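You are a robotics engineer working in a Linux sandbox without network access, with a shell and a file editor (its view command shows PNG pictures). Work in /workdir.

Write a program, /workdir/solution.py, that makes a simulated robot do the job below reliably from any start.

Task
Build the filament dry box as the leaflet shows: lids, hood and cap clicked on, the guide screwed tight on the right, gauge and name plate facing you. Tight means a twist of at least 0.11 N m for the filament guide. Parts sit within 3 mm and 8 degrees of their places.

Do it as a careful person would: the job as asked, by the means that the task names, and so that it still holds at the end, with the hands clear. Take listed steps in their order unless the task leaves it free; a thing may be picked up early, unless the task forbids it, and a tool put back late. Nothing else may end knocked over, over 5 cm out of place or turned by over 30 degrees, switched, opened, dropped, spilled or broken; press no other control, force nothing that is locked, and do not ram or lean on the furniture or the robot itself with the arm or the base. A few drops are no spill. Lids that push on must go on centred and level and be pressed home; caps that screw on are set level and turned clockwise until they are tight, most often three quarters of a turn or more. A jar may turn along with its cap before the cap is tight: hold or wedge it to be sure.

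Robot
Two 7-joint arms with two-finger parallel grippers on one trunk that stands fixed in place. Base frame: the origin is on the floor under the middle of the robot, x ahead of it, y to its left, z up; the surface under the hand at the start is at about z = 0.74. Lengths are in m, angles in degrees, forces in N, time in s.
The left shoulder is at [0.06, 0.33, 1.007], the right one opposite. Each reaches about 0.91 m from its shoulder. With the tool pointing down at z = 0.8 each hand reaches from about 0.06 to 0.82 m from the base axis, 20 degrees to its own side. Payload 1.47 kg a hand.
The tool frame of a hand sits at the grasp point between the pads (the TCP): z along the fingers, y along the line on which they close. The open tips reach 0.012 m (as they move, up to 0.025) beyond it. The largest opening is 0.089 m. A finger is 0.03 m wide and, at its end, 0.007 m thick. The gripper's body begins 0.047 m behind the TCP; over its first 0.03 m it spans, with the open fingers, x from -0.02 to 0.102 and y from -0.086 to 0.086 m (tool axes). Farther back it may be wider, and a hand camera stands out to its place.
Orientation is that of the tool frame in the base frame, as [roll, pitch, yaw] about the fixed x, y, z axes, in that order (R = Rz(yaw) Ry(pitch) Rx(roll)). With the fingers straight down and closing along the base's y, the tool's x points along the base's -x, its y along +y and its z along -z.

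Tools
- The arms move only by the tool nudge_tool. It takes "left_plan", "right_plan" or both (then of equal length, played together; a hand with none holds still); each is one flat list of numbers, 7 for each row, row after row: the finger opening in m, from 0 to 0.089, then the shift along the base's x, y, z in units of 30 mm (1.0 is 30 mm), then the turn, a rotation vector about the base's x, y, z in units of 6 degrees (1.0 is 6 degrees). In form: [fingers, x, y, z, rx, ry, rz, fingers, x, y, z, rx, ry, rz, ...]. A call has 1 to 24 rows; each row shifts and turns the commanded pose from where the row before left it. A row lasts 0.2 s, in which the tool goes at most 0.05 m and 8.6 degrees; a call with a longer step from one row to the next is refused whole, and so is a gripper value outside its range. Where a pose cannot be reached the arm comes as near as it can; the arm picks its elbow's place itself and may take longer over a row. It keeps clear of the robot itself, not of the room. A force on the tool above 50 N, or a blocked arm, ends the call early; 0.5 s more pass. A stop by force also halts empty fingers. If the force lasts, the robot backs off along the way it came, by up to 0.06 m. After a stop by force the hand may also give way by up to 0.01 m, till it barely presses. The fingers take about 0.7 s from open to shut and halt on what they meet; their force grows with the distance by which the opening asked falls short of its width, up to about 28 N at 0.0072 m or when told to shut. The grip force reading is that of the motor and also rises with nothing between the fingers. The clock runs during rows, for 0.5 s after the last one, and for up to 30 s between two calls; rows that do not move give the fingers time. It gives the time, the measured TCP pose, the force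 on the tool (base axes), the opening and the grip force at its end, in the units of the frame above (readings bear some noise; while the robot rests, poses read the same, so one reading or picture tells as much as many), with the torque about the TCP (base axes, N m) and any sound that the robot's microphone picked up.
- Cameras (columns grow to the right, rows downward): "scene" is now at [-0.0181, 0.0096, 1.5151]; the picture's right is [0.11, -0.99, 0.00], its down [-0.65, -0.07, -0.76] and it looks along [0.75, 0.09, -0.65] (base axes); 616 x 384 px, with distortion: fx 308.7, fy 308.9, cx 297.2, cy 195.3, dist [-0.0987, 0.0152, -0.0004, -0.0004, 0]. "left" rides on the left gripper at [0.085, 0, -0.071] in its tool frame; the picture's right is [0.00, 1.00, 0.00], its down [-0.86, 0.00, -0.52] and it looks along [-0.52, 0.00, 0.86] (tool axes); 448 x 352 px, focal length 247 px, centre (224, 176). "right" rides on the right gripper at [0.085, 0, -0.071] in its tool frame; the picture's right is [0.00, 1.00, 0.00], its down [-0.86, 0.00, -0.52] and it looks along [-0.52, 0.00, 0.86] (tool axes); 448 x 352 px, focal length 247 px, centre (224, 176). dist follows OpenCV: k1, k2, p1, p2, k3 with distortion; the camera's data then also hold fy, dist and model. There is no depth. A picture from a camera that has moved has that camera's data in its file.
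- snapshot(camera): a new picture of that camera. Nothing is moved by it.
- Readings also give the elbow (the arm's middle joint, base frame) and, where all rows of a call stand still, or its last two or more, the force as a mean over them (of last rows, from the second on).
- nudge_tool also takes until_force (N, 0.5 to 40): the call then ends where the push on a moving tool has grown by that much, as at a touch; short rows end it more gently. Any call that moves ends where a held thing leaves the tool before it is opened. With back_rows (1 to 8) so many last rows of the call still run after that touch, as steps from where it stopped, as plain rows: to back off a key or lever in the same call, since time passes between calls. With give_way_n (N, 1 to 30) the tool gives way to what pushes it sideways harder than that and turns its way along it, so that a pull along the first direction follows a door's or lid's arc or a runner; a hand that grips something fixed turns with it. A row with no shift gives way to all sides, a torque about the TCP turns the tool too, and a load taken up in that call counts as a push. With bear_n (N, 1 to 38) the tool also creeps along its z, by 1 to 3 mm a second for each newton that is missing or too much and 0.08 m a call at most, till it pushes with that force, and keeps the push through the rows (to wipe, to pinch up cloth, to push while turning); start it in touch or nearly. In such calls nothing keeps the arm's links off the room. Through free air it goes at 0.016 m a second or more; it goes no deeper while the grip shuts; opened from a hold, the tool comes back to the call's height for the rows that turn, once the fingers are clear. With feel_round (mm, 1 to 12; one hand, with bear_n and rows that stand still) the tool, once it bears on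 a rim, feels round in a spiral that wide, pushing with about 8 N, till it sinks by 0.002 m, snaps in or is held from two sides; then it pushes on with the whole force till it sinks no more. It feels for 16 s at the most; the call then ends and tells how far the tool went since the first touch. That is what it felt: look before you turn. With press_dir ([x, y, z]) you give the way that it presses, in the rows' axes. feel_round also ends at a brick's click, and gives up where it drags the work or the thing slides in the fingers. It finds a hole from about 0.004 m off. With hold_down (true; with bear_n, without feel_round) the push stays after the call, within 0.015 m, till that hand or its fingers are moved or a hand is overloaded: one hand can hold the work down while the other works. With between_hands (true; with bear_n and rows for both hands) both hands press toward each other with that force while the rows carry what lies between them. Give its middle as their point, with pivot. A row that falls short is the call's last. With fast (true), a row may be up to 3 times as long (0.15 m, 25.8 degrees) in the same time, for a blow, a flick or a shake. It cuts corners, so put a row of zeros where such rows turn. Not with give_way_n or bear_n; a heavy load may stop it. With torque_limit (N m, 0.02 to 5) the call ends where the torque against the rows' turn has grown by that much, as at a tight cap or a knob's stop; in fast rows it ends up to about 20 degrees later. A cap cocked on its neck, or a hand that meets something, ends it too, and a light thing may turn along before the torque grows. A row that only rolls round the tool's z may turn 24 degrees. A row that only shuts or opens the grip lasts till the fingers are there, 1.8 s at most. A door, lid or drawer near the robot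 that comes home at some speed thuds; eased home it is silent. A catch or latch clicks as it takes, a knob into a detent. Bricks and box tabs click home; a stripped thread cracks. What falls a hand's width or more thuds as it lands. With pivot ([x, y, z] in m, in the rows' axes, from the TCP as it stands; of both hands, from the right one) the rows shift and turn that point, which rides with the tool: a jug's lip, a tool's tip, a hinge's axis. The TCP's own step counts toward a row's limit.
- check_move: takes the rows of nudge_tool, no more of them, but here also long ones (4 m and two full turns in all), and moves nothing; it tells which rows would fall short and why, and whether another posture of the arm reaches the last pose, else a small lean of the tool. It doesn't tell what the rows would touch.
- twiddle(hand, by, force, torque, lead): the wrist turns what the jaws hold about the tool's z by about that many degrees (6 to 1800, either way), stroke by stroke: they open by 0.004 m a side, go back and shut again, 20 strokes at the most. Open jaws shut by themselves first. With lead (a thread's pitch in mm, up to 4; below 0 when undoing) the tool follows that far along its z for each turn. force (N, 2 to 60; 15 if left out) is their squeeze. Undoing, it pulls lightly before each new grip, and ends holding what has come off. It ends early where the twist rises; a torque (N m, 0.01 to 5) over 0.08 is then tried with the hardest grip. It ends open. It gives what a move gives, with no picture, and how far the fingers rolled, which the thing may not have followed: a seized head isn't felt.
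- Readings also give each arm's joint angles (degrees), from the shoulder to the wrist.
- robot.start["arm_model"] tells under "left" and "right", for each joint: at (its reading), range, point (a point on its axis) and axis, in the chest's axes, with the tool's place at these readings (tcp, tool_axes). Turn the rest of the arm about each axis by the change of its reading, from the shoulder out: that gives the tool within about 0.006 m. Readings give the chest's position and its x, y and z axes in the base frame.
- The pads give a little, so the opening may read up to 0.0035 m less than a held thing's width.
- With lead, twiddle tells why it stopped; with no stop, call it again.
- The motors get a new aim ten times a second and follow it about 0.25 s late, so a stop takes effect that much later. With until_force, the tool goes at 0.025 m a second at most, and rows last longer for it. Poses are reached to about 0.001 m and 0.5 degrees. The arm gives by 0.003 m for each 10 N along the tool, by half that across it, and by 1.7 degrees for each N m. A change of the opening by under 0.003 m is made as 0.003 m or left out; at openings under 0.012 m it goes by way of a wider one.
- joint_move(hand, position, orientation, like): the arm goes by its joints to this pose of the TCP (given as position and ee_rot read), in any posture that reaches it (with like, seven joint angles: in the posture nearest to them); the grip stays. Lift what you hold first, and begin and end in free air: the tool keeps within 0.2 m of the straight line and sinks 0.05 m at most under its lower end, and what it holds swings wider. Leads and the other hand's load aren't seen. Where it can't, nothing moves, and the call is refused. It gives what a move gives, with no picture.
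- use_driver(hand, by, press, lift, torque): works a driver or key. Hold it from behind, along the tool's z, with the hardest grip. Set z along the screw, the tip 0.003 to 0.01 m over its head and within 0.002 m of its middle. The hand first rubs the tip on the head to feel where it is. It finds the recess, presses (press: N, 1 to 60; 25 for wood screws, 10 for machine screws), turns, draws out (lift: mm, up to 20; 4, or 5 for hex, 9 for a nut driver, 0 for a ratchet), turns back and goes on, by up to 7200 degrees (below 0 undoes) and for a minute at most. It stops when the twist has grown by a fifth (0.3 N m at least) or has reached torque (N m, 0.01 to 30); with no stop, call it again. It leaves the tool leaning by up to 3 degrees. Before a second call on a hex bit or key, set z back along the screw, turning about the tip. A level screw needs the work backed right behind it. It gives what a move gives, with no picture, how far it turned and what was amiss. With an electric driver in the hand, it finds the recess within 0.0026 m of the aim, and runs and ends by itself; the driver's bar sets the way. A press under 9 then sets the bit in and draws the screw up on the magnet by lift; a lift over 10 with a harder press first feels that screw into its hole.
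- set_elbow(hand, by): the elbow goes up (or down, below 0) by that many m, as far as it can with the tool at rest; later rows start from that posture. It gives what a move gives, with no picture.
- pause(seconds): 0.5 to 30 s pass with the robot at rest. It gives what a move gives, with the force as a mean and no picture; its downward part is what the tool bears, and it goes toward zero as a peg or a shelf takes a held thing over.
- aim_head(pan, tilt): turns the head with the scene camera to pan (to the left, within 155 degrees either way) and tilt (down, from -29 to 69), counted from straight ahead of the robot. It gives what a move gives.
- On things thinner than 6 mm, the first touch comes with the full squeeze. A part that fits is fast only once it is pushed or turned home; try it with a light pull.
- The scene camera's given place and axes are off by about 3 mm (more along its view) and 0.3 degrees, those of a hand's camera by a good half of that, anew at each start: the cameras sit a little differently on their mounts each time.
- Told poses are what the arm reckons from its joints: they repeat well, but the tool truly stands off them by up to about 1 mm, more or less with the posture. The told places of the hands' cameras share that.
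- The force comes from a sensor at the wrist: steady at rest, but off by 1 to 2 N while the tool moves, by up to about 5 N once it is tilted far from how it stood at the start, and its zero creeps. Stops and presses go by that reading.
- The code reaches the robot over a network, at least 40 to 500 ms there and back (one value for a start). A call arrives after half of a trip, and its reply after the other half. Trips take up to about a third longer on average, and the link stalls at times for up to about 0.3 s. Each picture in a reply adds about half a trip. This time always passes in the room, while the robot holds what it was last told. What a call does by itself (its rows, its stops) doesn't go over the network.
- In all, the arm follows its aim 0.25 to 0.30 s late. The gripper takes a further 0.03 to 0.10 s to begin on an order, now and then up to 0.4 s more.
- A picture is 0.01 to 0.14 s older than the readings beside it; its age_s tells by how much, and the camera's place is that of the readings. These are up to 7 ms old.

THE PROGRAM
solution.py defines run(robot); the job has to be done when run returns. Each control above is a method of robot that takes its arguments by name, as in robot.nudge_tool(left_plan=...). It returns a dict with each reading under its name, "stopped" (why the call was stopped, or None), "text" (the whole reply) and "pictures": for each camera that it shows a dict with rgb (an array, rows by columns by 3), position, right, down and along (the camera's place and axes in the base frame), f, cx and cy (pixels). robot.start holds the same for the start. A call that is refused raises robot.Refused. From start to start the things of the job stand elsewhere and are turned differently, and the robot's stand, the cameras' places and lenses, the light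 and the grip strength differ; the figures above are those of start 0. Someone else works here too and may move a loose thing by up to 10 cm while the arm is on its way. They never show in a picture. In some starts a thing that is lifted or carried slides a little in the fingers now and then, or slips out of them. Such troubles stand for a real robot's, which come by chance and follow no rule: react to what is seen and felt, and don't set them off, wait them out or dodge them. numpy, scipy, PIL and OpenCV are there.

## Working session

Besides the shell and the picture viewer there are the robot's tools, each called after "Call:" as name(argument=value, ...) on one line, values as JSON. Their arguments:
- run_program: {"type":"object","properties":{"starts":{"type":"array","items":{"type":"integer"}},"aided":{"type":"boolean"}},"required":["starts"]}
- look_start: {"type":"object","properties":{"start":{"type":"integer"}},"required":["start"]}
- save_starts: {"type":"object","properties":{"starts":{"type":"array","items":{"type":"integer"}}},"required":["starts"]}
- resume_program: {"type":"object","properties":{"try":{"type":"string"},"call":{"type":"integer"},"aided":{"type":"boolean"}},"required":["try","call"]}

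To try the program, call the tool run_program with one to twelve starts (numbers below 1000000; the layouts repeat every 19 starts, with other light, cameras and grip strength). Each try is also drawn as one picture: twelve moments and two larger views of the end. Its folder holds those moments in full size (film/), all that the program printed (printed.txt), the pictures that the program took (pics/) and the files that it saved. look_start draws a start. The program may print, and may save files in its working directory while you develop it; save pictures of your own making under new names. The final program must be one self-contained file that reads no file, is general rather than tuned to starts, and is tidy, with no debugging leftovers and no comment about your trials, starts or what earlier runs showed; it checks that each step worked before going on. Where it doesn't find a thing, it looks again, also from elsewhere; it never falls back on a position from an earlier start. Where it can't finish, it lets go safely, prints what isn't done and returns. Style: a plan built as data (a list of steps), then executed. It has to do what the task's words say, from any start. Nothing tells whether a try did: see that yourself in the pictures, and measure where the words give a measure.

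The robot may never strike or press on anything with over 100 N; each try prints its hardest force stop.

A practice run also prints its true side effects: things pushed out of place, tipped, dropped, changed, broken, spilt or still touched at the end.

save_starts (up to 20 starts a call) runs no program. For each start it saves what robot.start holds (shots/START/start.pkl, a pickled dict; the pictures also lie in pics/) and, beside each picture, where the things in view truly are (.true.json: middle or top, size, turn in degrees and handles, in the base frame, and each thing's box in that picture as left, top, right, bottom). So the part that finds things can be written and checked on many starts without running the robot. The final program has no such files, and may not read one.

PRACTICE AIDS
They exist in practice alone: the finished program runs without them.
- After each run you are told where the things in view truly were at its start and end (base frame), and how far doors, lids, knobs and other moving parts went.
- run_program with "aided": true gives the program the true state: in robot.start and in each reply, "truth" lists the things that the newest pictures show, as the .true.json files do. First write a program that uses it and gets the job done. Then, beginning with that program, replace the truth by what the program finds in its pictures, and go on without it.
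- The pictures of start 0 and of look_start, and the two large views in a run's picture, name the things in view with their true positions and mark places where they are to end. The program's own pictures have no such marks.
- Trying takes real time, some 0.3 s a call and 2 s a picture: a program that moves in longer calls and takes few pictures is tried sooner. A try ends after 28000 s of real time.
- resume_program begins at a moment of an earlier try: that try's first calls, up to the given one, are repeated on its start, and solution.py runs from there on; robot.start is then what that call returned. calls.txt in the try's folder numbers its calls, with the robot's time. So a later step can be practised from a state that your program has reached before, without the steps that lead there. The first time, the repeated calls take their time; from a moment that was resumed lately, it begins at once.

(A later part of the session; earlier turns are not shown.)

```bash
cd /workdir; ls; ls src dev runs; wc -l src/*; grep -v '^   #' runs/015_start0/log.txt | cut -c1-220 | head -150
```

```text
__pycache__
dev
pics
runs
shots
solution.py
src
start0
dev:
aid.py
base0.py
base1.py
build.sh
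cam.py
colstats.py
fitfoot.py
fitparts.py
fitspool.py
lib.py
main1.py
main2.py
main3.py
main4.py
none.py
ov.py
res.sh
sheet.py
testfind.py
testhood.py
testplan.py
world.py

runs:
002_start17
003_start0
004_start0
005_start0
006_start0
007_start0
008_start19
008_start20
008_start21
008_start22
008_start23
008_start24
008_start25
008_start26
008_start27
008_start28
009_start0
010_start0
011_start0
012_start0
013_start0
014_start0
015_start0
015_start1

src:
a_geom.py
b_kin.py
c_shape.py
d_models.py
d_parts.py
e_view.py
e_work.py
f_plan.py
g_arm.py
j_job.py
k_main.py
   77 src/a_geom.py
   76 src/b_kin.py
  147 src/c_shape.py
   45 src/d_models.py
  143 src/d_parts.py
  172 src/e_view.py
  203 src/e_work.py
  221 src/f_plan.py
  130 src/g_arm.py
  366 src/j_job.py
   23 src/k_main.py
 1603 total
 #29 found foot m0.71 [651.9  -2.7 755.8] tilt 0 err [ 1.9 -2.7 -0.2] tilt 0 yaw 0.1
 #29 found spool m0.56 [731.6 194.7 806. ] tilt 0 err [ 1.6 -2.3  0. ] tilt 90 yaw 0.1
 #29 found hood m0.33 [ 718.3 -271.6  789. ] tilt 90 err [-1.7 -0.6  0. ] tilt 90 yaw -0.0
 #29 found roller m0.57 [481.  129.  762.5] tilt 0 err [ 3.  -2.  -0.5] tilt 90 yaw 0.2
 #29 found roller m0.57 [473.3  59.8 762.5] tilt 0 err [ 0.3 -1.2 -0.5] tilt 90 yaw 0.9
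 #29 found roller rack m0.59 [476.6  94.2 751.5] tilt 0 err [ 0.6 -2.8  0.5] tilt 0 yaw 1.5
 #29 found pot m0.64 [622.7 260.9 759.8] tilt 0 err [ 1.7 -2.1 -0.2] tilt 0
 #29 found pot m0.52 [777.6 -14.9 759.8] tilt 0 err [ 1.6 -2.9 -0.2] tilt 0
 #29 found pot m0.49 [623.1 353.3 759.8] tilt 0 err [ 2.1 -1.7 -0.2] tilt 0
 #29 found lid m0.69 [515.3 251.2 745.4] tilt 0 err [ 1.3 -1.8  0.4] tilt 0
 #29 found lid m0.69 [485.5 384.5 745.4] tilt 0 err [ 1.5 -1.5  0.4] tilt 0
 #29 found lid m0.68 [515.8 309.9 745.4] tilt 0 err [ 1.8 -2.1  0.4] tilt 0
 #29 found guide m0.48 [ 469.1 -270.4  755. ] tilt 0 err [-0.9 -1.4  0. ] tilt 0
 #29 found cap m0.59 [ 519.5 -265.7  748. ] tilt 0 err [-1.5 -1.7  0. ] tilt 0
 #29 found name plate m0.58 [ 470.1 -159.5  752. ] tilt 0 err [-0.9 -1.5  0. ] tilt 0 yaw -0.0
 #29 found gauge m0.55 [480. -19. 756.] tilt 0 err [ 1. -2.  0.] tilt 0 yaw 178.6
== place roller 30 68.8 cpu 25
 #30 plan roller r2 lean 15 open 0.044/0.032 q [ 55  29 -10 115 -15  27  64] to [661.9  31.3 767. ]
 #33 locate roller moved [-1.3  1.5 -2.4] [ 0.   0.  -0.5] s0.61/0.92 L0.64 err [-1.1  0.3 -2.9] tilt 90 yaw 0.4
 #33 plan roller r2 lean 15 open 0.044/0.032 q [ 55  29 -10 115 -15  27  65] to [661.9  31.3 767. ]
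 #36 locate roller moved [-0.3  0.6  0.6] [0.  0.  0.1] s0.60/0.92 L0.62 err [-1.3  0.9 -2.3] tilt 90 yaw 0.4
 #41 held roller moved [-0.3 -0.1  0.5] [ 0.  -0.1  0.2] s0.62/0.59 L0.56 err [-1.4  0.8 -2.2] tilt 90 yaw 0.3
 #41 locate foot moved [-3.1  2.9  0.2] [ 0.   0.  -0.2] s0.66/0.66 L0.59 err [-1.2  0.2 -0. ] tilt 0 yaw -0.2
 #45 down roller tool-goal [ 0.6  0.2 -2.5] in foot [ 0.6 34.2 24.5]
 #48 locate foot moved [ 0.  -0.3  0.2] [0. 0. 0.] s0.68/0.82 L0.62 err [-1.2 -0.2  0.1] tilt 0 yaw -0.1
 #48 locate roller moved [ 0.8  0.2 -3. ] [ 0.  -0.  -0.4] s0.64/0.96 L0.66 err [-0.3  0.  -2.6] tilt 90 yaw -0.5
 #48 result roller [ 0.8 34.2 24. ]
== place roller 49 99.8 cpu 27
 #49 plan roller r2 lean 15 open 0.044/0.032 q [ 58  38  -9 100 -13  35  66] to [658.8 -34.2 767.4]
 #51 locate roller moved [-3.8  1.5 -2.9] [ 0.   0.  -0.1] s0.65/0.91 L0.64 err [-0.7  0.5 -3.4] tilt 90 yaw 0.1
 #51 plan roller r2 lean 15 open 0.044/0.032 q [ 59  38  -9 100 -13  35  67] to [658.8 -34.2 767.4]
 #54 locate roller moved [-0.5  0.4  0.8] [0.  0.  0.2] s0.63/0.89 L0.63 err [-1.2  0.9 -2.7] tilt 90 yaw 0.3
 #58 held roller moved [-0.  -0.   1.3] [ 0.  -0.1  0.3] s0.62/0.59 L0.56 err [-0.9  0.  -2.3] tilt 90 yaw 0.3
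 #58 locate foot moved [ 0.1  0.2 -1.2] [ 0.  0. -0.] s0.68/0.62 L0.56 err [-1.1 -0.  -1. ] tilt 0 yaw -0.1
 #62 down roller tool-goal [ 0.2  0.2 -1.7] in foot [  0.2 -33.8  25.3]
 #65 locate foot moved [-0.4 -0.3  0.4] [ 0.  0. -0.] s0.64/0.77 L0.59 err [-1.5 -0.3 -0.6] tilt 0 yaw -0.2
 #65 locate roller moved [ 1.1  0.2 -2.1] [-0.  -0.  -0.3] s0.65/0.95 L0.65 err [-0.5 -0.1 -2.5] tilt 90 yaw -0.4
 #65 result roller [  1.1 -33.8  24.9]
== place pot 66 127.8 cpu 29
 #66 plan pot r4 lean 30 open 0.054/0.036 q [ 21  57   3  74   3  20 -11] to [680.7  76.6 749.6]
 #68 locate pot moved [-2.2  2.8 -0.1] [0. 0. 0.] s0.71/1.00 L0.66 err [-0.6 -0.1 -0.4] tilt 0
 #68 plan pot r4 lean 30 open 0.054/0.036 q [ 21  56   3  74   3  20 -10] to [680.7  76.6 749.6]
 #71 locate pot moved [-0.2  0.1  0.1] [0. 0. 0.] s0.75/1.00 L0.60 err [-0.7  0.  -0.3] tilt 0
 #75 held pot moved [0.2 0.2 0.4] [ 0.  -0.6 -0. ] s0.73/0.95 L0.54 err [-0.2  0.6  0.3] tilt 0
 #75 locate foot moved [0.5 0.4 0.4] [ 0.   0.  -0.1] s0.49/0.33 L0.38 err [-1.   0.1 -0.2] tilt 0 yaw -0.2
 #79 down pot tool-goal [0.4 0.8 0.3] in foot [22.6 77.8 10.3]
 #82 locate foot moved [ 0.1 -0.2  0.5] [0.  0.  0.1] s0.65/0.51 L0.51 err [-0.9 -0.1  0.3] tilt 0 yaw -0.2
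 #82 locate pot moved [0.2 0.6 0.1] [0. 0. 0.] s0.76/1.00 L0.62 err [-0.5  0.5  0.4] tilt 0
 #82 result pot [22.2 77.6 10.1]
== place pot 83 152.6 cpu 31
 #83 plan pot l2 lean 15 open 0.054/0.036 q [ 10  26  -2 121  -3  18  10] to [680.9 -77.1 750.6]
 #88 locate pot moved [-0.6  1.7  0.1] [0. 0. 0.] s0.73/1.00 L0.65 err [ 1.1 -0.4 -0.1] tilt 0
 #88 plan pot l2 lean 15 open 0.054/0.036 q [  9  25  -2 122  -3  18  10] to [680.9 -77.1 750.6]
 #91 locate pot moved [-0.2  0.4  0.3] [0. 0. 0.] s0.76/1.00 L0.55 err [0.8 0.  0.2] tilt 0
 #95 held pot moved [ 0.8 -0.3  0.5] [-0.1  0.1  0. ] s0.76/0.84 L0.53 err [ 1.9 -1.   0.5] tilt 0
 #95 locate foot moved [ 2.7 -1.3  0.2] [0.  0.  0.3] s0.62/0.43 L0.45 err [ 1.8 -1.4  0.5] tilt 0 yaw 0.1
 #106 down pot tool-goal [-0.3  0.2 -0.3] in foot [ 21.5 -77.    9.7]
 #109 locate foot moved [-0.4  0.2 -0.4] [ 0.   0.  -0.2] s0.62/0.57 L0.53 err [ 1.4 -1.1  0.1] tilt 0 yaw -0.1
 #109 locate pot moved [ 0.1 -0.1  0.9] [0. 0. 0.] s0.79/1.00 L0.53 err [ 1.3 -0.2  1. ] tilt 0
 #109 result pot [ 22.1 -77.1  10.9]
== place pot 110 197.5 cpu 33
 #110 plan pot l2 lean 15 open 0.054/0.042 q [ -3  25   1 122   1  18  -4] to [639.6  75.9 750.4]
 #114 locate pot moved [-0.4  1.2  0.2] [0. 0. 0.] s0.75/1.00 L0.64 err [ 1.7 -0.5 -0.1] tilt 0
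 #114 plan pot l2 lean 15 open 0.054/0.042 q [ -3  25   1 122   1  18  -4] to [639.6  75.9 750.4]
 #117 locate pot moved [-0.1  0.2  0.1] [0. 0. 0.] s0.79/1.00 L0.55 err [ 1.6 -0.3  0. ] tilt 0
 #121 held pot moved [0.3 0.4 0.1] [-0.   0.2  0. ] s0.75/0.84 L0.48 err [ 1.9 -0.5  0.1] tilt 1
 #121 locate foot moved [-0.1  0.5  0.6] [0.  0.  0.1] s0.68/0.50 L0.55 err [ 1.4 -0.6  0.8] tilt 0 yaw -0.1
 #125 down pot tool-goal [ 0.5  0.2 -0.4] in foot [-21.9  77.    9.6]
 #128 locate foot moved [-0.  -0.3  0.2] [0. 0. 0.] s0.70/0.63 L0.61 err [ 1.3 -0.9  1. ] tilt 0 yaw -0.0
 #128 locate pot moved [ 0.4 -0.3  0.2] [0. 0. 0.] s0.78/1.00 L0.54 err [ 1.7 -1.2  1.2] tilt 0
 #128 result pot [-21.6  76.7  10.2]
== place lid 129 228.7 cpu 34
 #129 plan lid r3 lean 22 open 0.055/0.043 q [ 49  53   3  78   3  27 -12] to [683.4  76.1 785.7]
 #134 locate lid moved [-2.4  1.9 -0. ] [0. 0. 0.] s0.73/1.00 L0.69 err [-1.1  0.1  0.4] tilt 0
 #134 plan lid r3 lean 22 open 0.055/0.043 q [ 50  53   3  78   3  27 -11] to [683.4  76.1 785.7]
 #137 locate lid moved [-0.1  0.4  0. ] [0. 0. 0.] s0.72/1.00 L0.70 err [-1.2  0.6  0.5] tilt 0
 #142 held lid moved [-1.  -0.1 -0.9] [ 0.2 -0.6 -0. ] s0.71/0.88 L0.66 err [-0.8 -0.2 -0.5] tilt 1
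 #142 locate foot moved [-2.   1.1 -0.1] [ 0.   0.  -0.2] s0.57/0.35 L0.39 err [-0.7  0.2  0.8] tilt 0 yaw -0.3
 #147 down lid tool-goal [-0.8 -0.4 -0.8] in foot [21.3 76.5 43.7]
 #150 locate foot moved [-0.3 -0.3 -0.3] [0.  0.  0.1] s0.59/0.53 L0.48 err [-1.  -0.1  0.5] tilt 0 yaw -0.2
 #150 locate lid moved [0.7 0.7 2.5] [0. 0. 0.] s0.70/1.00 L0.68 err [-1.1  0.5  2.3] tilt 0
 #150 result lid [22.7 77.7 47. ]
== click lid 151 264.8 cpu 36
 #153 locate lid moved [-0.  -0.2  0.2] [0. 0. 0.] s0.71/1.00 L0.67 err [-1.1  0.3  2.5] tilt 0
 #169 pressed lid [-0.9  0.1 -8. ] 1
== place lid 171 292.4 cpu 36
 #171 plan lid r3 lean 22 open 0.055/0.043 q [53 65  1 56  2 37 -8] to [680.7 -77.2 785.3]
 #173 locate lid moved [-2.3  1.4  0. ] [0. 0. 0.] s0.73/1.00 L0.69 err [-0.5 -0.7  0.5] tilt 0
 #173 plan lid r3 lean 22 open 0.055/0.043 q [54 65  1 57  2 37 -7] to [680.7 -77.2 785.3]
 #176 locate lid moved [-0.1  0.4 -0.1] [0. 0. 0.] s0.72/1.00 L0.70 err [-0.6 -0.3  0.4] tilt 0
 #181 held lid moved [-0.6  0.1 -0.6] [-0.1 -0.2 -0. ] s0.72/0.89 L0.63 err [-1.4  0.8 -0.6] tilt 0
 #181 locate foot moved [ 0.6 -0.1 -0.8] [ 0.   0.  -0.1] s0.61/0.52 L0.50 err [-0.4 -0.2 -0.2] tilt 0 yaw -0.3
 #186 down lid tool-goal [ 0.  -0.3 -0.1] in foot [ 21.8 -77.2  44.4]
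 #189 locate foot moved [-0.3 -0.3 -0.2] [0.  0.  0.2] s0.58/0.71 L0.54 err [-0.7 -0.5 -0.5] tilt 0 yaw -0.1
 #189 locate lid moved [ 0.6 -0.   3.5] [0. 0. 0.] s0.71/1.00 L0.69 err [-0.2  0.4  2.2] tilt 0
 #189 result lid [ 22.6 -77.   48. ]
== click lid 190 324.8 cpu 38
 #192 locate lid moved [-0.1 -0.3  0.1] [0. 0. 0.] s0.78/1.00 L0.69 err [-0.4  0.1  2.3] tilt 0
 #205 pressed lid [-0.2 -0.1 -7.9] 1
== place lid 207 347.9 cpu 39
 #207 plan lid l0 lean 0 open 0.055/0.043 q [ -7  14   0 138   0  28  -7] to [637.4  76.5 784.3]
 #211 locate lid moved [ 0.   1.2 -0.2] [0. 0. 0.] s0.75/1.00 L0.69 err [ 1.6 -0.3  0.3] tilt 0
 #211 plan lid l0 lean 0 open 0.055/0.043 q [ -8  14   0 138   0  28  -7] to [637.4  76.5 784.3]
 #214 locate lid moved [-0.2  0.5 -0.2] [0. 0. 0.] s0.72/1.00 L0.69 err [1.4 0.2 0. ] tilt 0
 #218 held lid moved [ 0.2  0.7 -0.3] [-0.7 -1.  -0. ] s0.75/0.85 L0.45 err [ 1.6 -0.3  0.3] tilt 0
 #218 locate foot moved [2.1 0.1 0.9] [0.  0.  0.1] s0.69/0.41 L0.47 err [ 1.4 -0.5  0.5] tilt 0 yaw -0.0
 #222 down lid tool-goal [ 0.5 -0.6 -0.2] in foot [-21.5  76.5  44.3]
 #225 locate foot moved [ 0.  -0.5  0.1] [0. 0. 0.] s0.69/0.51 L0.54 err [ 1.4 -0.9  0.5] tilt 0 yaw -0.0
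 #225 locate lid moved [-0.1 -0.4 -0.5] [0. 0. 0.] s0.78/1.00 L0.62 err [ 1.3 -0.4 -0.8] tilt 0
 #225 result lid [-22.1  76.6  44. ]
== click lid 226 379.2 cpu 40
 #228 locate lid moved [-0.1  0.   0.2] [0. 0. 0.] s0.77/1.00 L0.67 err [ 1.2 -0.3 -0.6] tilt 0
 #240 pressed lid [ 0.6  0.2 -4.7] 1
== place gauge 242 401.4 cpu 41
 #246 locate gauge moved [-1.1  0.9 -0. ] [0.  0.  1.6] s0.64/1.00 L0.59 err [-0.1 -1.1 -0. ] tilt 0 yaw -179.8
 #246 face gauge -1.0
 #246 plan gauge r10 lean 8 open 0.058/0.040 q [ 32  22   3 124   6  28 -38] to [635.4 -75.9 750.8]
 #251 locate gauge moved [-0.7  0.8  0.1] [ 0.   0.  -0.5] s0.75/1.00 L0.56 err [-0.8 -0.3  0.1] tilt 0 yaw 179.7
 #251 plan gauge r10 lean 8 open 0.058/0.040 q [ 32  22   3 124   6  28 -38] to [635.4 -75.9 750.8]
 #254 locate gauge moved [-0.3  0.6  0.1] [ 0.   0.  -0.1] s0.57/1.00 L0.53 err [-1.1  0.3  0.2] tilt 0 yaw 179.6
 #258 held gauge moved [0.3 0.  2.7] [-0.   1.5 -0.1] s0.78/0.63 L0.51 err [0.2 0.5 2.4] tilt 1 yaw 179.1
 #258 locate foot moved [-2.5  1.  -1. ] [ 0.  0. -0.] s0.63/0.46 L0.48 err [-1.1  0.1 -0.5] tilt 0 yaw -0.0
 #267 down gauge tool-goal [ 0.  -0.2  2.7] in foot [-25.8 -75.3  12.8]
 #270 locate foot moved [-0.3 -0.6  0. ] [ 0.   0.  -0.1] s0.59/0.66 L0.56 err [-1.4 -0.5 -0.4] tilt 0 yaw -0.2
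 #270 locate gauge moved [0.1 0.  1. ] [ 0.  0. -0.] s0.88/0.77 L0.39 err [-0.5  0.5  0.9] tilt 0 yaw 179.8
 #270 result gauge [-25.9 -75.   11. ]
== place name plate 271 455.9 cpu 42
 #273 locate name plate moved [ 0.4 -0.   0.1] [ 0.   0.  -0.7] s0.68/1.00 L0.70 err [-0.5 -1.5  0.1] tilt 0 yaw -0.7
 #273 face name plate 1.0
 #273 plan name plate l6 lean 15 open 0.032/0.020 q [ 60  40  -8  95 -12  37  67] to [592.8  -0.4 749.3]
 #278 locate name plate moved [1.7 1.1 0.1] [0.  0.  0.3] s0.87/1.00 L0.63 err [ 1.2 -0.4  0.2] tilt 0 yaw -0.5
 #278 plan name plate l6 lean 15 open 0.032/0.020 q [ 60  40  -8  95 -12  38  67] to [592.8  -0.4 749.3]
 #281 locate name plate moved [-0.4  0.7 -0.1] [ 0.  0. -0.] s0.82/1.00 L0.67 err [0.9 0.3 0.1] tilt 0 yaw -0.5
 #286 held name plate moved [ 0.5  0.3 -0.2] [-0.3  0.2  0.6] s0.80/0.48 L0.53 err [ 1.  -1.   0.1] tilt 0 yaw 0.7
 #286 locate foot moved [ 2.  -0.3  0.1] [0.  0.  0.3] s0.68/0.43 L0.53 err [ 0.6 -0.9 -0.3] tilt 0 yaw 0.1
 #290 down name plate tool-goal [0.2 0.4 0.4] in foot [-65.8   0.2   9.9]
 #293 locate foot moved [-0.  -0.3  0.2] [ 0.  0. -0.] s0.66/0.57 L0.57 err [ 0.5 -1.2 -0. ] tilt 0 yaw 0.1
 #293 locate name plate moved [ 0.3 -0.4  2. ] [ 0.   0.  -0.5] s0.91/0.92 L0.62 err [ 1.  -1.6  1.7] tilt 0 yaw 0.6
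 #293 result name plate [-65.5  -0.4  11.5]
== place spool 294 496.4 cpu 44
 #294 plan spool l0 lean 60 open 0.068/0.056 q [-6 46 -2 86 73 66 53] to [660.5  -1.2 827.2]
 #298 locate spool moved [-0.9  2.1 -0.5] [0.  0.  0.2] s0.71/0.75 L0.59 err [ 0.7 -0.2 -0.5] tilt 90 yaw 0.4
 #298 plan spool l0 lean 60 open 0.068/0.056 q [-7 46 -2 87 73 65 53] to [660.5  -1.2 827.2]
 #301 locate spool moved [-0.1  0.2  0.2] [ 0.   0.  -0.1] s0.74/0.71 L0.61 err [ 0.5 -0.  -0.3] tilt 90 yaw 0.3
 #305 held spool moved [0.2 1.1 0.7] [ 0.   0.3 -0.4] s0.75/0.93 L0.58 err [0.4 0.4 0.4] tilt 89 yaw -0.2
 #305 locate foot moved [0.1 1.2 0.1] [0.  0.  0.1] s0.72/0.15 L0.03 err [ 0.6 -0.   0.1] tilt 0 yaw 0.2
 #309 down spool tool-goal [0.4 0.1 0.3] in foot [-0.1  0.1 87.3]
 #312 locate foot moved [ 0.3  0.3 -0.2] [ 0.   0.  -0.1] s0.72/0.18 L0.16 err [ 0.9  0.3 -0.1] tilt 0 yaw 0.1
 #312 locate spool moved [-0.2 -0.2 -0.2] [-0.  -0.  -0.1] s0.71/0.77 L0.59 err [ 0.7  0.1 -0.1] tilt 90 yaw -0.0
 #312 result spool [-0.2 -0.2 86.8]
```

```bash
cd /workdir; cat src/j_job.py src/k_main.py
```

```text
# ---------------------------------------------------------------- getting about and looking

INVENTORY = ((FOOT, 1), (SPOOL, 1), (HOOD, 1), (ROLLER, 2), (RACK, 1), (POT, 3), (LID, 3), (GUIDE, 1), (CAP, 1),
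             (PLATE, 1), (GAUGE, 1))
LOOKOUTS = ((0.58, 0.52), (0.76, 0.42), (0.76, 0.15), (0.50, 0.31), (0.53, 0.08))


class Bench:
    """What stands on the table, and the hands that go about over it and look at it."""

    def __init__(self, robot):
        self.robot, self.planner = robot, Planner(robot.start)
        state = dict(robot.start)
        self.arms = {hand: Arm(robot, hand, state, self.planner.arms[hand].shoulder) for hand in HANDS}
        self.things, self.fixtures, self.ground, self.surveys = [], [], None, 0

    def note(self, *what):
        pass

    @property
    def foot(self):
        return self.things[0]

    def bodies(self, but=None):
        return self.fixtures + [thing.body for thing in self.things if thing is not but]

    def overhead(self, hand, tool, q, gap):
        """A pose above `tool`, clear of all that stands on the table, and the posture there."""
        top = max([apply(thing.T, thing.kind.shape.corners)[:, 2].max() for thing in self.things] + [TABLE + 0.13])
        rise = max(0.0, top + 0.11 - tool[2, 3])
        inward = unit((self.planner.arms[hand].shoulder - tool[:3, 3]) * [1, 1, 0])
        for pull in np.arange(0, 0.3, 0.03):
            high = frame(inward * pull + Z * rise) @ tool
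            path = [between(tool, high, share) for share in np.linspace(0.125, 1, 8)]
            found = self.planner.track(hand, q, path, self.bodies())
            if found is not None and not any(hand_hits(T, gap, self.bodies()) for T in path):
                return high, found
        raise Trouble(f"no free way up for the {hand} hand")

    def rise(self, arm):
        high, _ = self.overhead(arm.hand, arm.pose, arm.q, arm.gap)
        if distance(high, arm.pose) > 0.005:
            arm.follow([high], 0.04, rest=0)

    def park(self, arm):
        pose = shift(0.38, 0.5 * self.planner.arms[arm.hand].side, 1.07) @ tool_axes(0, 10)
        if distance(arm.pose, pose) > 0.02:
            self.rise(arm)
            arm.jump(pose, self.planner.postures(arm.hand, pose[None])[0][0])

    def travel(self, hand, tool, q, opening):
        """Takes an empty hand to a pose, with the other one out of the way."""
        arm = self.arms[hand]
        for other in self.arms.values():
            if other is not arm:
                self.park(other)
        q = self.planner.arms[hand].solve(tool[None], q[None])[0][0]
        path = [between(arm.pose, tool, share) for share in np.linspace(0.1, 1, 10)]
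        found = self.planner.track(hand, arm.q, path, self.bodies()) if distance(arm.pose, tool) < 0.3 else None
        if (found is None or np.abs(found - q).max() > 30
                or any(hand_hits(T, gap, self.bodies(), 0.015) for T in path for gap in (arm.gap, opening))):
            high, q = self.overhead(hand, tool, q, opening)
            self.rise(arm)
            arm.jump(high, q)
        arm.opening = opening
        arm.follow([tool], 0.035, rest=3)
        return arm

    def study(self, point, sights=(-Z,), hands=HANDS, span=0.2):
        """Takes a hand to where its camera looks at a point along about one of the lines of sight."""
        aim = MOUNT @ turn(X, 10) @ shift(z=span)
        tools = [frame(point - apply(R, aim[:3, 3])) @ R
                 for R in itertools.starmap(tool_axes, itertools.product(range(-120, 121, 15), range(-24, 91, 12)))]
        misses = np.array([min(angle_between((T @ aim)[:3, 2], sight) for sight in sights) for T in tools])
        tools, misses = np.array(tools)[misses < 25], misses[misses < 25]
        options = [(cost + miss / 15 + distance(self.arms[hand].pose, tool), hand, tool, q) for hand in hands
                   for tool, miss, q, cost in zip(tools, misses, *self.planner.postures(hand, tools)) if np.isfinite(cost)]
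        for _, hand, tool, q in sorted(options, key=lambda option: option[0]):
            eye = (tool @ MOUNT)[:3, 3]
            if not (hand_hits(tool, OPEN, self.bodies(), 0.015) or self.planner.arm_hits(hand, q, self.bodies())
                    or any(shape.hides(T, eye, [point + 0.2 * (eye - point)], 0.005)[0] for shape, T in self.bodies())):
                return self.travel(hand, tool, q, OPEN)
        raise Trouble("no hand can get a look there")

    def survey(self):
        """Looks over the whole table, each time from somewhat different places, and finds all that is not built in."""
        aside, sights = (0.0, 0.04, -0.03)[self.surveys % 3], []
        self.surveys += 1
        for hand, arm in self.arms.items():
            tools = np.array([shift(x + abs(aside) - 0.036, (y + aside) * self.planner.arms[hand].side, 1.04)
                              @ tool_axes(0, 31) for x, y in LOOKOUTS])
            views = [self.travel(hand, tool, q, OPEN).look()
                     for tool, q, cost in zip(tools, *self.planner.postures(hand, tools)) if np.isfinite(cost)]
            views = arm.calibrate(views) if arm.table is None else views
            sights += [Patches(view, arm.table) for view in views]
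        self.park(arm)
        scene = View(self.robot.snapshot(camera="scene")["pictures"]["scene"])
        self.take_stock(sights + [Patches(scene, table_colour([scene]))])

    def take_stock(self, sights):
        self.ground, self.fixtures = Ground(sights), []
        self.things = [thing for thing in self.things if thing.seat is not None]
        for thing, sight in itertools.product(self.things, sights):
            sight.claim(*thing.body)
        for kind, count in INVENTORY:
            if self.things:
                self.ground.shut_out_furniture(sights)
            count -= sum(thing.kind is kind for thing in self.things)
            for merit, T in recognise(sights, kind, count, self.ground, self.bodies()) if count else ():
                self.things.append(Thing(kind, T))
                self.note("found", self.things[-1], merit)
            if not self.things:
                raise Trouble("the foot is nowhere to be seen")
        self.foot.seat = (0, 0, 0)
        self.fixtures = [(SPOOL_HOLDER, thing.T) for thing in self.things
                         if thing.kind is SPOOL and thing.seat is None and thing.T[2, 2] > 0.9]
        self.ground.add_clutter(sights, self.bodies())
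        self.fixtures.append((self.ground, frame()))

    def locate(self, thing, arm, view, reach=0.012, rise=0.0):
        """Fits a thing to a close view; it may lie `reach` aside and `rise` higher or lower."""
        wide = [slide(X, reach), slide(Y, reach)] + [swivel(Z, 700 * reach)] * (not thing.kind.stands_round(thing.T))
        wide, narrow = (wide + [slide(Z, rise)], []) if rise else (wide, [slide(Z, 0.001)])
        fit = Fitter([view], thing.kind.shape, thing.T, wide, narrow, self.bodies(thing)).best()
        self.note("locate", thing, view, *fit, self.resembles(thing, arm, view, fit.T))
        if fit.score < 0.3 or fit.share < 0.15:
            raise Trouble(f"the {thing.kind.name} is not where it was")
        thing.T = fit.T

    def resembles(self, thing, arm, view, T):
        sight = Patches(view, arm.table)
        for other in self.things:
            if other is not thing:
                sight.claim(*other.body)
        return likeness([sight], thing.kind.shape, T)

    def locate_box(self, arm, view):
        """Fits the foot, or what is built high enough to hide it, and moves the whole box along."""
        base = max((thing for thing in self.things if thing.seat is not None and thing.kind in (FOOT, HOOD)),
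                   key=lambda thing: thing.seat[2])
        before = base.T
        self.locate(base, arm, view, 0.005)
        for thing in self.things:
            if thing.seat is not None and thing is not base:
                thing.T = base.T @ inverse(before) @ thing.T

    def locate_held(self, thing, arm, view, grip):
        """Fits a held thing, which can only have slid or turned between the pads."""
        tool = arm.pose
        x, y, z = tool[:3, :3].T
        fit = Fitter([view], thing.kind.shape, tool @ grip, [slide(x, 0.005), slide(z, 0.005), swivel(y, 8)],
                     [slide(y, 0.0006), swivel(x, 1), swivel(z, 1)]).best()
        self.note("held", thing, view, *fit, self.resembles(thing, arm, view, fit.T), tool @ grip)
        thing.T = fit.T
        return inverse(tool) @ fit.T

    def read_face(self, thing):
        """Looks at a broad face of the gauge or the plate, and so tells its front from its back."""
        normal = thing.T[:3, 0]
        arm = self.study(thing.centre, [unit(side * normal - 0.8 * Z) for side in (-1, 1)], span=0.17)
        view = arm.look()
        self.locate(thing, arm, view, 0.008)
        side = np.sign((view.eye - thing.centre) @ normal)
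        high = thing.kind.shape.high
        face = np.array([[(side * high[0], side * y, z) for y in np.linspace(-1, 1, 48) * (high[1] - 0.002)]
                         for z in np.linspace(high[2] - 0.002, 0.002, 32)])
        shades = view.colours(view.project(apply(thing.T, face.reshape(-1, 3))).reshape(32, 48, 2))
        self.note("face", thing, shades, side)
        shades = shades.mean(axis=2)
        marked = np.mean(shades < 0.72 * np.percentile(shades, 80)) > 0.05
        if marked != (side < 0):
            thing.T = thing.T @ turn(Z, 180)
        thing.faced = True


# ---------------------------------------------------------------- handling

class Job(Bench):
    """The actions of the plan."""

    def seated(self, step):
        return next((thing for thing in self.things if thing.seat == step.seat and thing.kind is step.kind), None)

    def seat_of(self, step):
        return self.foot.T @ mm(*step.seat)

    def fits(self, thing, T):
        points = apply(T, thing.kind.points[::5])
        return self.ground.is_open(points).all() and not crowded(points, 0.015, self.bodies(thing))

    def plan(self, thing, goal):
        kind, bodies = thing.kind, self.bodies(thing)
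        transfer = self.planner.route(kind, thing.T, goal, bodies)
        if transfer:
            return transfer
        yaws = (0,) if kind.axis is Z else range(0, 360, 30)
        spots = [shift(x, y, TABLE - kind.shape.low[2]) @ turn(Z, yaw) for x in np.arange(0.45, 0.81, 0.05)
                 for y in np.arange(-0.55, 0.56, 0.05) for yaw in yaws if np.hypot(*thing.centre[:2] - (x, y)) < 0.35]
        spots = [T for T in spots if self.fits(thing, T)]
        transfer = self.planner.route(kind, thing.T, goal, bodies, spots)
        if not transfer and kind.hauls:
            transfer = self.planner.haul(kind, thing.T, goal, bodies, spots, lambda T: self.fits(thing, T))
        if not transfer:
            raise Trouble(f"no way to bring the {kind.name} to its place")
        return transfer

    def approach(self, thing, goal):
        """Brings a hand over a thing for the next leg of its way to the goal."""
        seen_by = None
        for _ in range(5):
            transfer = self.plan(thing, goal)
            hold, _, way = transfer.pick
            arm, hover = self.arms[hold.hand], frame(way * HOVER) @ hold.tool
            self.note("plan", thing, transfer)
            if seen_by is arm and distance(arm.pose, hover) < 0.03 and np.linalg.norm(twist_between(arm.pose, hover)) < 20:
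                return arm, transfer
            if thing.kind is HOOD and transfer.goal is goal and seen_by is not arm:
                self.locate_box(arm, self.study(self.foot.centre, hands=[hold.hand], span=0.26).look())
            seen_by = self.travel(hold.hand, hover, hold.q, OPEN)
            self.locate(thing, arm, arm.look(), rise=0.008 * (thing.kind.axis is X))
        raise Trouble(f"the {thing.kind.name} does not stay in one place")

    def grip(self, thing, arm, access):
        """Comes down on a thing, looks once more and shuts the fingers. Gives its frame in the tool's."""
        hold, arm.opening, way = access
        grip = inverse(hold.tool) @ thing.T
        arm.follow([frame(way * HOVER) @ hold.tool], 0.015, rest=3)
        if arm.follow([frame(way * 0.004) @ hold.tool], 0.005, until_force=5):
            raise Trouble(f"the hand met something on its way to the {thing.kind.name}")
        before = thing.centre
        self.locate(thing, arm, arm.look(), 0.004)
        arm.settle(frame((thing.centre - before) * [1, 1, 0]) @ hold.tool)
        arm.fingers(hold.grasp.width - 0.012)
        if not arm.holds(hold.grasp.width):
            raise Trouble(f"the grip on the {thing.kind.name} failed")
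        return grip

    def put(self, thing, arm, transfer, grip, step):
        """Carries a gripped thing to the end of the transfer, which is the step's seat if one is given."""
        kind, grasp = thing.kind, transfer.pick.hold.grasp
        path = self.planner.carry(arm.hand, arm.q, arm.pose, transfer.place.hold.tool, kind, grip,
                                  grasp.width, self.bodies(thing))
        if path is None:
            raise Trouble(f"no free way for the {kind.name}")
        arm.follow(path, 0.025, rest=3)
        for _ in range(6):
            if not arm.holds(grasp.width):
                raise Trouble(f"the {kind.name} slipped out")
            view = arm.look()
            grip = self.locate_held(thing, arm, view, grip)
            if step and kind is not HOOD:
                self.locate_box(arm, view)
            goal = nearest_alike(kind, self.seat_of(step) if step else transfer.goal, thing.T)
            above = shift(z=thing.T[2, 3] - goal[2, 3]) @ goal
            arm.settle(above @ inverse(grip))
            if distance(above, thing.T) < 0.004 and np.linalg.norm(twist_between(above, thing.T)) < 3:
                left = arm.lower((arm.pose @ grip)[2, 3] - goal[2, 3])
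                thing.T = arm.pose @ grip
                self.note("down", thing, arm, goal @ inverse(grip))
                if left < 0.003:
                    return
                arm.follow([shift(z=0.012) @ arm.pose], 0.006)
        raise Trouble(f"the {kind.name} does not go into its place")

    def let_go(self, arm, access):
        arm.fingers(access.opening)
        arm.follow([frame(access.way * HOVER) @ arm.pose], 0.015)

    def place(self, step):
        """Brings the nearest loose part of the kind to its seat, by way of other places if need be."""
        loose = [thing for thing in self.things if thing.kind is step.kind and thing.seat is None]
        if not loose:
            raise Trouble(f"no {step.kind.name} is to be seen")
        thing = min(loose, key=lambda thing: distance(thing.T, self.seat_of(step)))
        if thing.kind in (GAUGE, PLATE) and not thing.faced:
            self.read_face(thing)
        for _ in range(5):
            goal = self.seat_of(step)
            arm, transfer = self.approach(thing, goal)
            grip = self.grip(thing, arm, transfer.pick)
            if any(transfer.pick.hold.grasp is haul for haul in thing.kind.hauls):
                arm.follow([between(thing.T, transfer.goal, share) @ inverse(grip) for share in np.linspace(0.1, 1, 10)], 0.012)
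                thing.T = frame(Z * (thing.T - arm.pose @ grip)[2, 3]) @ arm.pose @ grip
            else:
                self.put(thing, arm, transfer, grip, step if transfer.goal is goal else None)
            self.let_go(arm, transfer.place)
            if transfer.goal is goal:
                return self.confirm(thing, arm, step)
        raise Trouble(f"the {thing.kind.name} does not get to its place")

    def confirm(self, thing, arm, step):
        """Makes sure that a part sits in its seat."""
        view = arm.look()
        if thing.kind is not HOOD:
            self.locate_box(arm, view)
        thing.T = nearest_alike(thing.kind, self.seat_of(step), thing.T)
        self.locate(thing, arm, view, 0.004, 0.005)
        self.note("result", thing, (inverse(self.foot.T) @ thing.T)[:3, 3] * 1000)
        if distance(thing.T, self.seat_of(step)) > 0.004:
            raise Trouble(f"the {thing.kind.name} does not sit right")
        thing.seat = step.seat

    def reach(self, thing, grasps, fit=lambda hold: True):
        """Brings a hand over a thing that is to stay where it is, and looks at it from there."""
        holds = sum(self.planner.holds(Kind(thing.kind.name, thing.kind.shape), [thing.T @ S for S in ROUND], grasps), [])
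        holds.sort(key=lambda hold: hold.cost + np.abs(hold.q - self.arms[hold.hand].q).max() / 100)
        for hold in holds:
            access = self.planner.access(hold, thing.body, self.bodies(thing), PLACE_MARGINS)
            if access and fit(hold):
                arm = self.travel(hold.hand, frame(access.way * HOVER) @ hold.tool, hold.q, 0.06)
                before = thing.centre
                self.locate(thing, arm, arm.look(), 0.004)
                return arm, access._replace(hold=hold._replace(tool=frame(thing.centre - before) @ hold.tool))
        raise Trouble(f"no hand gets at the {thing.kind.name}")

    def click(self, step):
        """Presses a part home with the shut finger tips."""
        thing = self.seated(step)
        arm, (hold, _, way) = self.reach(thing, presses(thing.kind.shape.high[2] * 1000))
        arm.fingers(0.0)
        arm.follow([frame(way * HOVER) @ hold.tool, frame(way * 0.004) @ hold.tool], 0.012)
        arm.settle(hold.tool)
        snaps = arm.snaps
        arm.press(0.016, 44)
        self.note("pressed", thing, (arm.pose[:3, 3] - hold.tool[:3, 3]) * 1000, arm.snaps - snaps)
        arm.follow([frame(way * HOVER) @ arm.pose], 0.02)
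        if arm.snaps == snaps:
            raise Trouble(f"the {thing.kind.name} did not click")
        thing.fast = True

    def back_off(self):
        """Frees the hands after trouble."""
        for arm in self.arms.values():
            if arm.pose[2, 3] < 1.03:
                arm.fingers(min(OPEN, arm.gap + 0.012))
                arm.follow([frame(-arm.pose[:3, 2] * HOVER) @ arm.pose], 0.01)

    def is_done(self, step):
        thing = self.seated(step)
        return thing is not None and (step.action == "place" or thing.fast)

    def carry_out(self, plan):
        """Works through the plan; after trouble it looks over the table afresh. Gives the steps left undone."""
        for _ in range(PATIENCE):
            try:
                self.survey()
                while todo := [step for step in plan if not self.is_done(step)]:
                    self.note("step", todo[0], self)
                    getattr(self, todo[0].action)(todo[0])
                break
            except Trouble as trouble:
                print(f"{trouble}; looking again")
                self.back_off()
        return [step for step in plan if not self.is_done(step)]


def nearest_alike(kind, goal, T):
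    """Of all poses in which a part lies as in `goal`, the one nearest to T."""
    if kind.axis is None:
        return goal
    now, wanted = T[:3, :3] @ kind.axis, goal[:3, :3] @ kind.axis
    if kind.axis is X and now @ wanted < 0:
        wanted = -wanted
    return frame(goal[:3, 3], (turn(unit(np.cross(now, wanted)), angle_between(now, wanted)) @ T)[:3, :3])


# ---------------------------------------------------------------- the plan

Step = collections.namedtuple("Step", "action kind seat")
PATIENCE = 3

PLAN = [
    *(Step("place", ROLLER, (0, y, 27)) for y in (34, -34)),
    *(Step("place", POT, (x, y, 10)) for x, y in RINGS),
    *(Step(action, LID, (x, y, 44.5)) for x, y in RINGS for action in ("place", "click")),
    Step("place", GAUGE, (-26, -75, 10)),
    Step("place", PLATE, (-65.8, 0, 9.5)),
    Step("place", SPOOL, (0, 0, 87)),
    Step("place", HOOD, (0, 0, 11)),
    Step("click", HOOD, (0, 0, 11)),
    Step("place", GUIDE, (0, -72, 165)),
]


def run(robot):
    for step in Job(robot).carry_out(PLAN):
        print(f"not done: {step.action} the {step.kind.name}")
```

```bash
cd /workdir; grep -v '^   #' runs/015_start0/log.txt | cut -c1-220 | tail -n +151 | head -90; cat runs/015_start0/printed.txt | tail -8; echo ------; grep -v '^   #' runs/015_start1/log.txt | cut -c1-200 | grep -n -A60 'place gauge' | head -100;  cat runs/015_start1/printed.txt | tail
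```

```text
== place hood 313 527.1 cpu 46
 #313 plan hood r38 lean 60 open 0.027/0.027 q [ 33  24 -10 127 -88  51 -35] to [ 647.8 -186.3  789. ]
 #318 locate hood moved [2.3 0.8 2. ] [-0.  -0.   0.5] s0.81/0.79 L0.22 err [1.1 0.6 2. ] tilt 90 yaw 0.5
 #318 plan hood r38 lean 60 open 0.027/0.027 q [ 33  24 -10 127 -89  51 -35] to [ 649.9 -185.1  791. ]
 #321 locate hood moved [-0.6  0.5 -0.1] [-0.   0.  -0.2] s0.82/0.56 L0.22 err [0.3 0.9 1.8] tilt 90 yaw 0.3
 #326 plan hood r19 lean 45 open 0.084/0.072 q [-24  57  11  67  32  79  54] to [ 550. -200.  740.]
 #330 locate hood moved [-2.   4.2 -0.9] [-0.   0.   0.7] s0.67/0.85 L0.56 err [-1.3  4.3  0.5] tilt 90 yaw 0.5
 #330 plan hood r19 lean 45 open 0.084/0.072 q [-23  57  11  67  32  79  54] to [ 550. -200.  740.]
 #333 locate hood moved [0.4 0.1 0.1] [-0.  -0.  -0.1] s0.69/0.70 L0.46 err [-1.1  4.4  0.6] tilt 90 yaw 0.4
 #339 held hood moved [4.1 7.  1.4] [ 2.9 -1.7  0.1] s0.56/0.61 L0.53 err [ 1.3  3.4 -1.1] tilt 0 yaw 0.2
 #341 held hood moved [0.6 1.2 1. ] [ 0.3 -0.2  0. ] s0.58/0.61 L0.52 err [ 1.7  3.5 -0.7] tilt 4 yaw 0.2
 #351 down hood tool-goal [ 0.4 -0.4  1.1] in foot [-110.2 -199.9    0.9]
 #353 plan hood r6 lean 15 open 0.084/0.072 q [ 10   4   1 125  17  43 -60] to [660.9   0.3 751.1]
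no hand can get a look there; looking again
no free way up for the right hand; looking again
no free way up for the right hand; looking again
LEFT [('place', 'hood'), ('click', 'hood'), ('place', 'guide')]
LEFT 3
------
148:== place gauge 330 555.3 cpu 55
149- #332 locate gauge moved [-0.4  0.5  0.1] [ 0.   0.  -0.1] s0.81/1.00 L0.35 err [-2.1  0.1  0.1] tilt 0 yaw 0.0
150- #332 face gauge -1.0
151- #332 plan gauge r11 lean 15 open 0.058/0.038 q [   9   45    6   80    7   66 -140] to [ 783.  -176.   749.7]
152- #335 locate gauge moved [1.7 0.3 0.1] [ 0.   0.  -0.2] s0.91/1.00 L0.67 err [-0.4  0.4  0.1] tilt 0 yaw -0.2
153- #335 plan gauge r11 lean 15 open 0.058/0.038 q [   9   46    6   79    7   66 -139] to [ 783.  -176.   749.7]
154- #338 locate gauge moved [ 0.   0.3 -0.2] [0.  0.  0.2] s0.74/1.00 L0.68 err [-0.4  0.7 -0.1] tilt 0 yaw 0.0
155- #343 held gauge moved [-0.7 -0.5  0.7] [-0.2  0.8  0. ] s0.60/0.67 L0.50 err [-1.3 -0.2  0.3] tilt 0 yaw -0.5
156- #343 locate foot moved [-0.7 -0.2  0.9] [ 0.  0. -0.] s0.68/0.49 L0.56 err [-1.3 -0.1  0.4] tilt 0 yaw 0.4
157- #347 down gauge tool-goal [-0.1  0.3 -0.1] in foot [-26.2 -74.8   9.8]
158- #350 locate foot moved [-0.2 -0.1 -0.3] [0.  0.  0.1] s0.71/0.66 L0.58 err [-1.5 -0.2  0.1] tilt 0 yaw 0.5
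159- #350 locate gauge moved [ 0.1 -0.3  0.3] [0.  0.  0.2] s0.94/0.77 L0.44 err [-0.8 -0.6  0.6] tilt 0 yaw -0.3
160- #350 result gauge [-25.9 -75.3  10.3]
161-== place name plate 351 596.4 cpu 57
162-no hand can get a look there; looking again
163- #382 found spool m0.55 [766.  135.3 806. ] tilt 0 err [-2.   1.3  0. ] tilt 90 yaw -0.2
164- #382 found hood m0.51 [ 855.4 -373.2  826. ] tilt 0 err [-1.6 -0.2  0. ] tilt 0 yaw 0.1
165- #382 found roller rack m0.68 [668.1 -39.9 751.5] tilt 0 err [-2.9  0.1  0.5] tilt 0 yaw 0.1
166- #382 found guide m0.61 [ 664.8 -244.3  755. ] tilt 0 err [-1.2 -0.3  0. ] tilt 0
167- #382 found cap m0.60 [ 644.9 -288.8  748. ] tilt 0 err [-2.1  0.2  0. ] tilt 0
168- #382 found name plate m0.75 [ 744.7 -262.4  752. ] tilt 0 err [-1.3 -0.4  0. ] tilt 0 yaw -179.9
169-== place name plate 383 649.7 cpu 66
170-no hand can get a look there; looking again
171-LEFT [('place', 'name plate'), ('place', 'spool'), ('place', 'hood'), ('click', 'hood'), ('place', 'guide')]
LEFT 5
```

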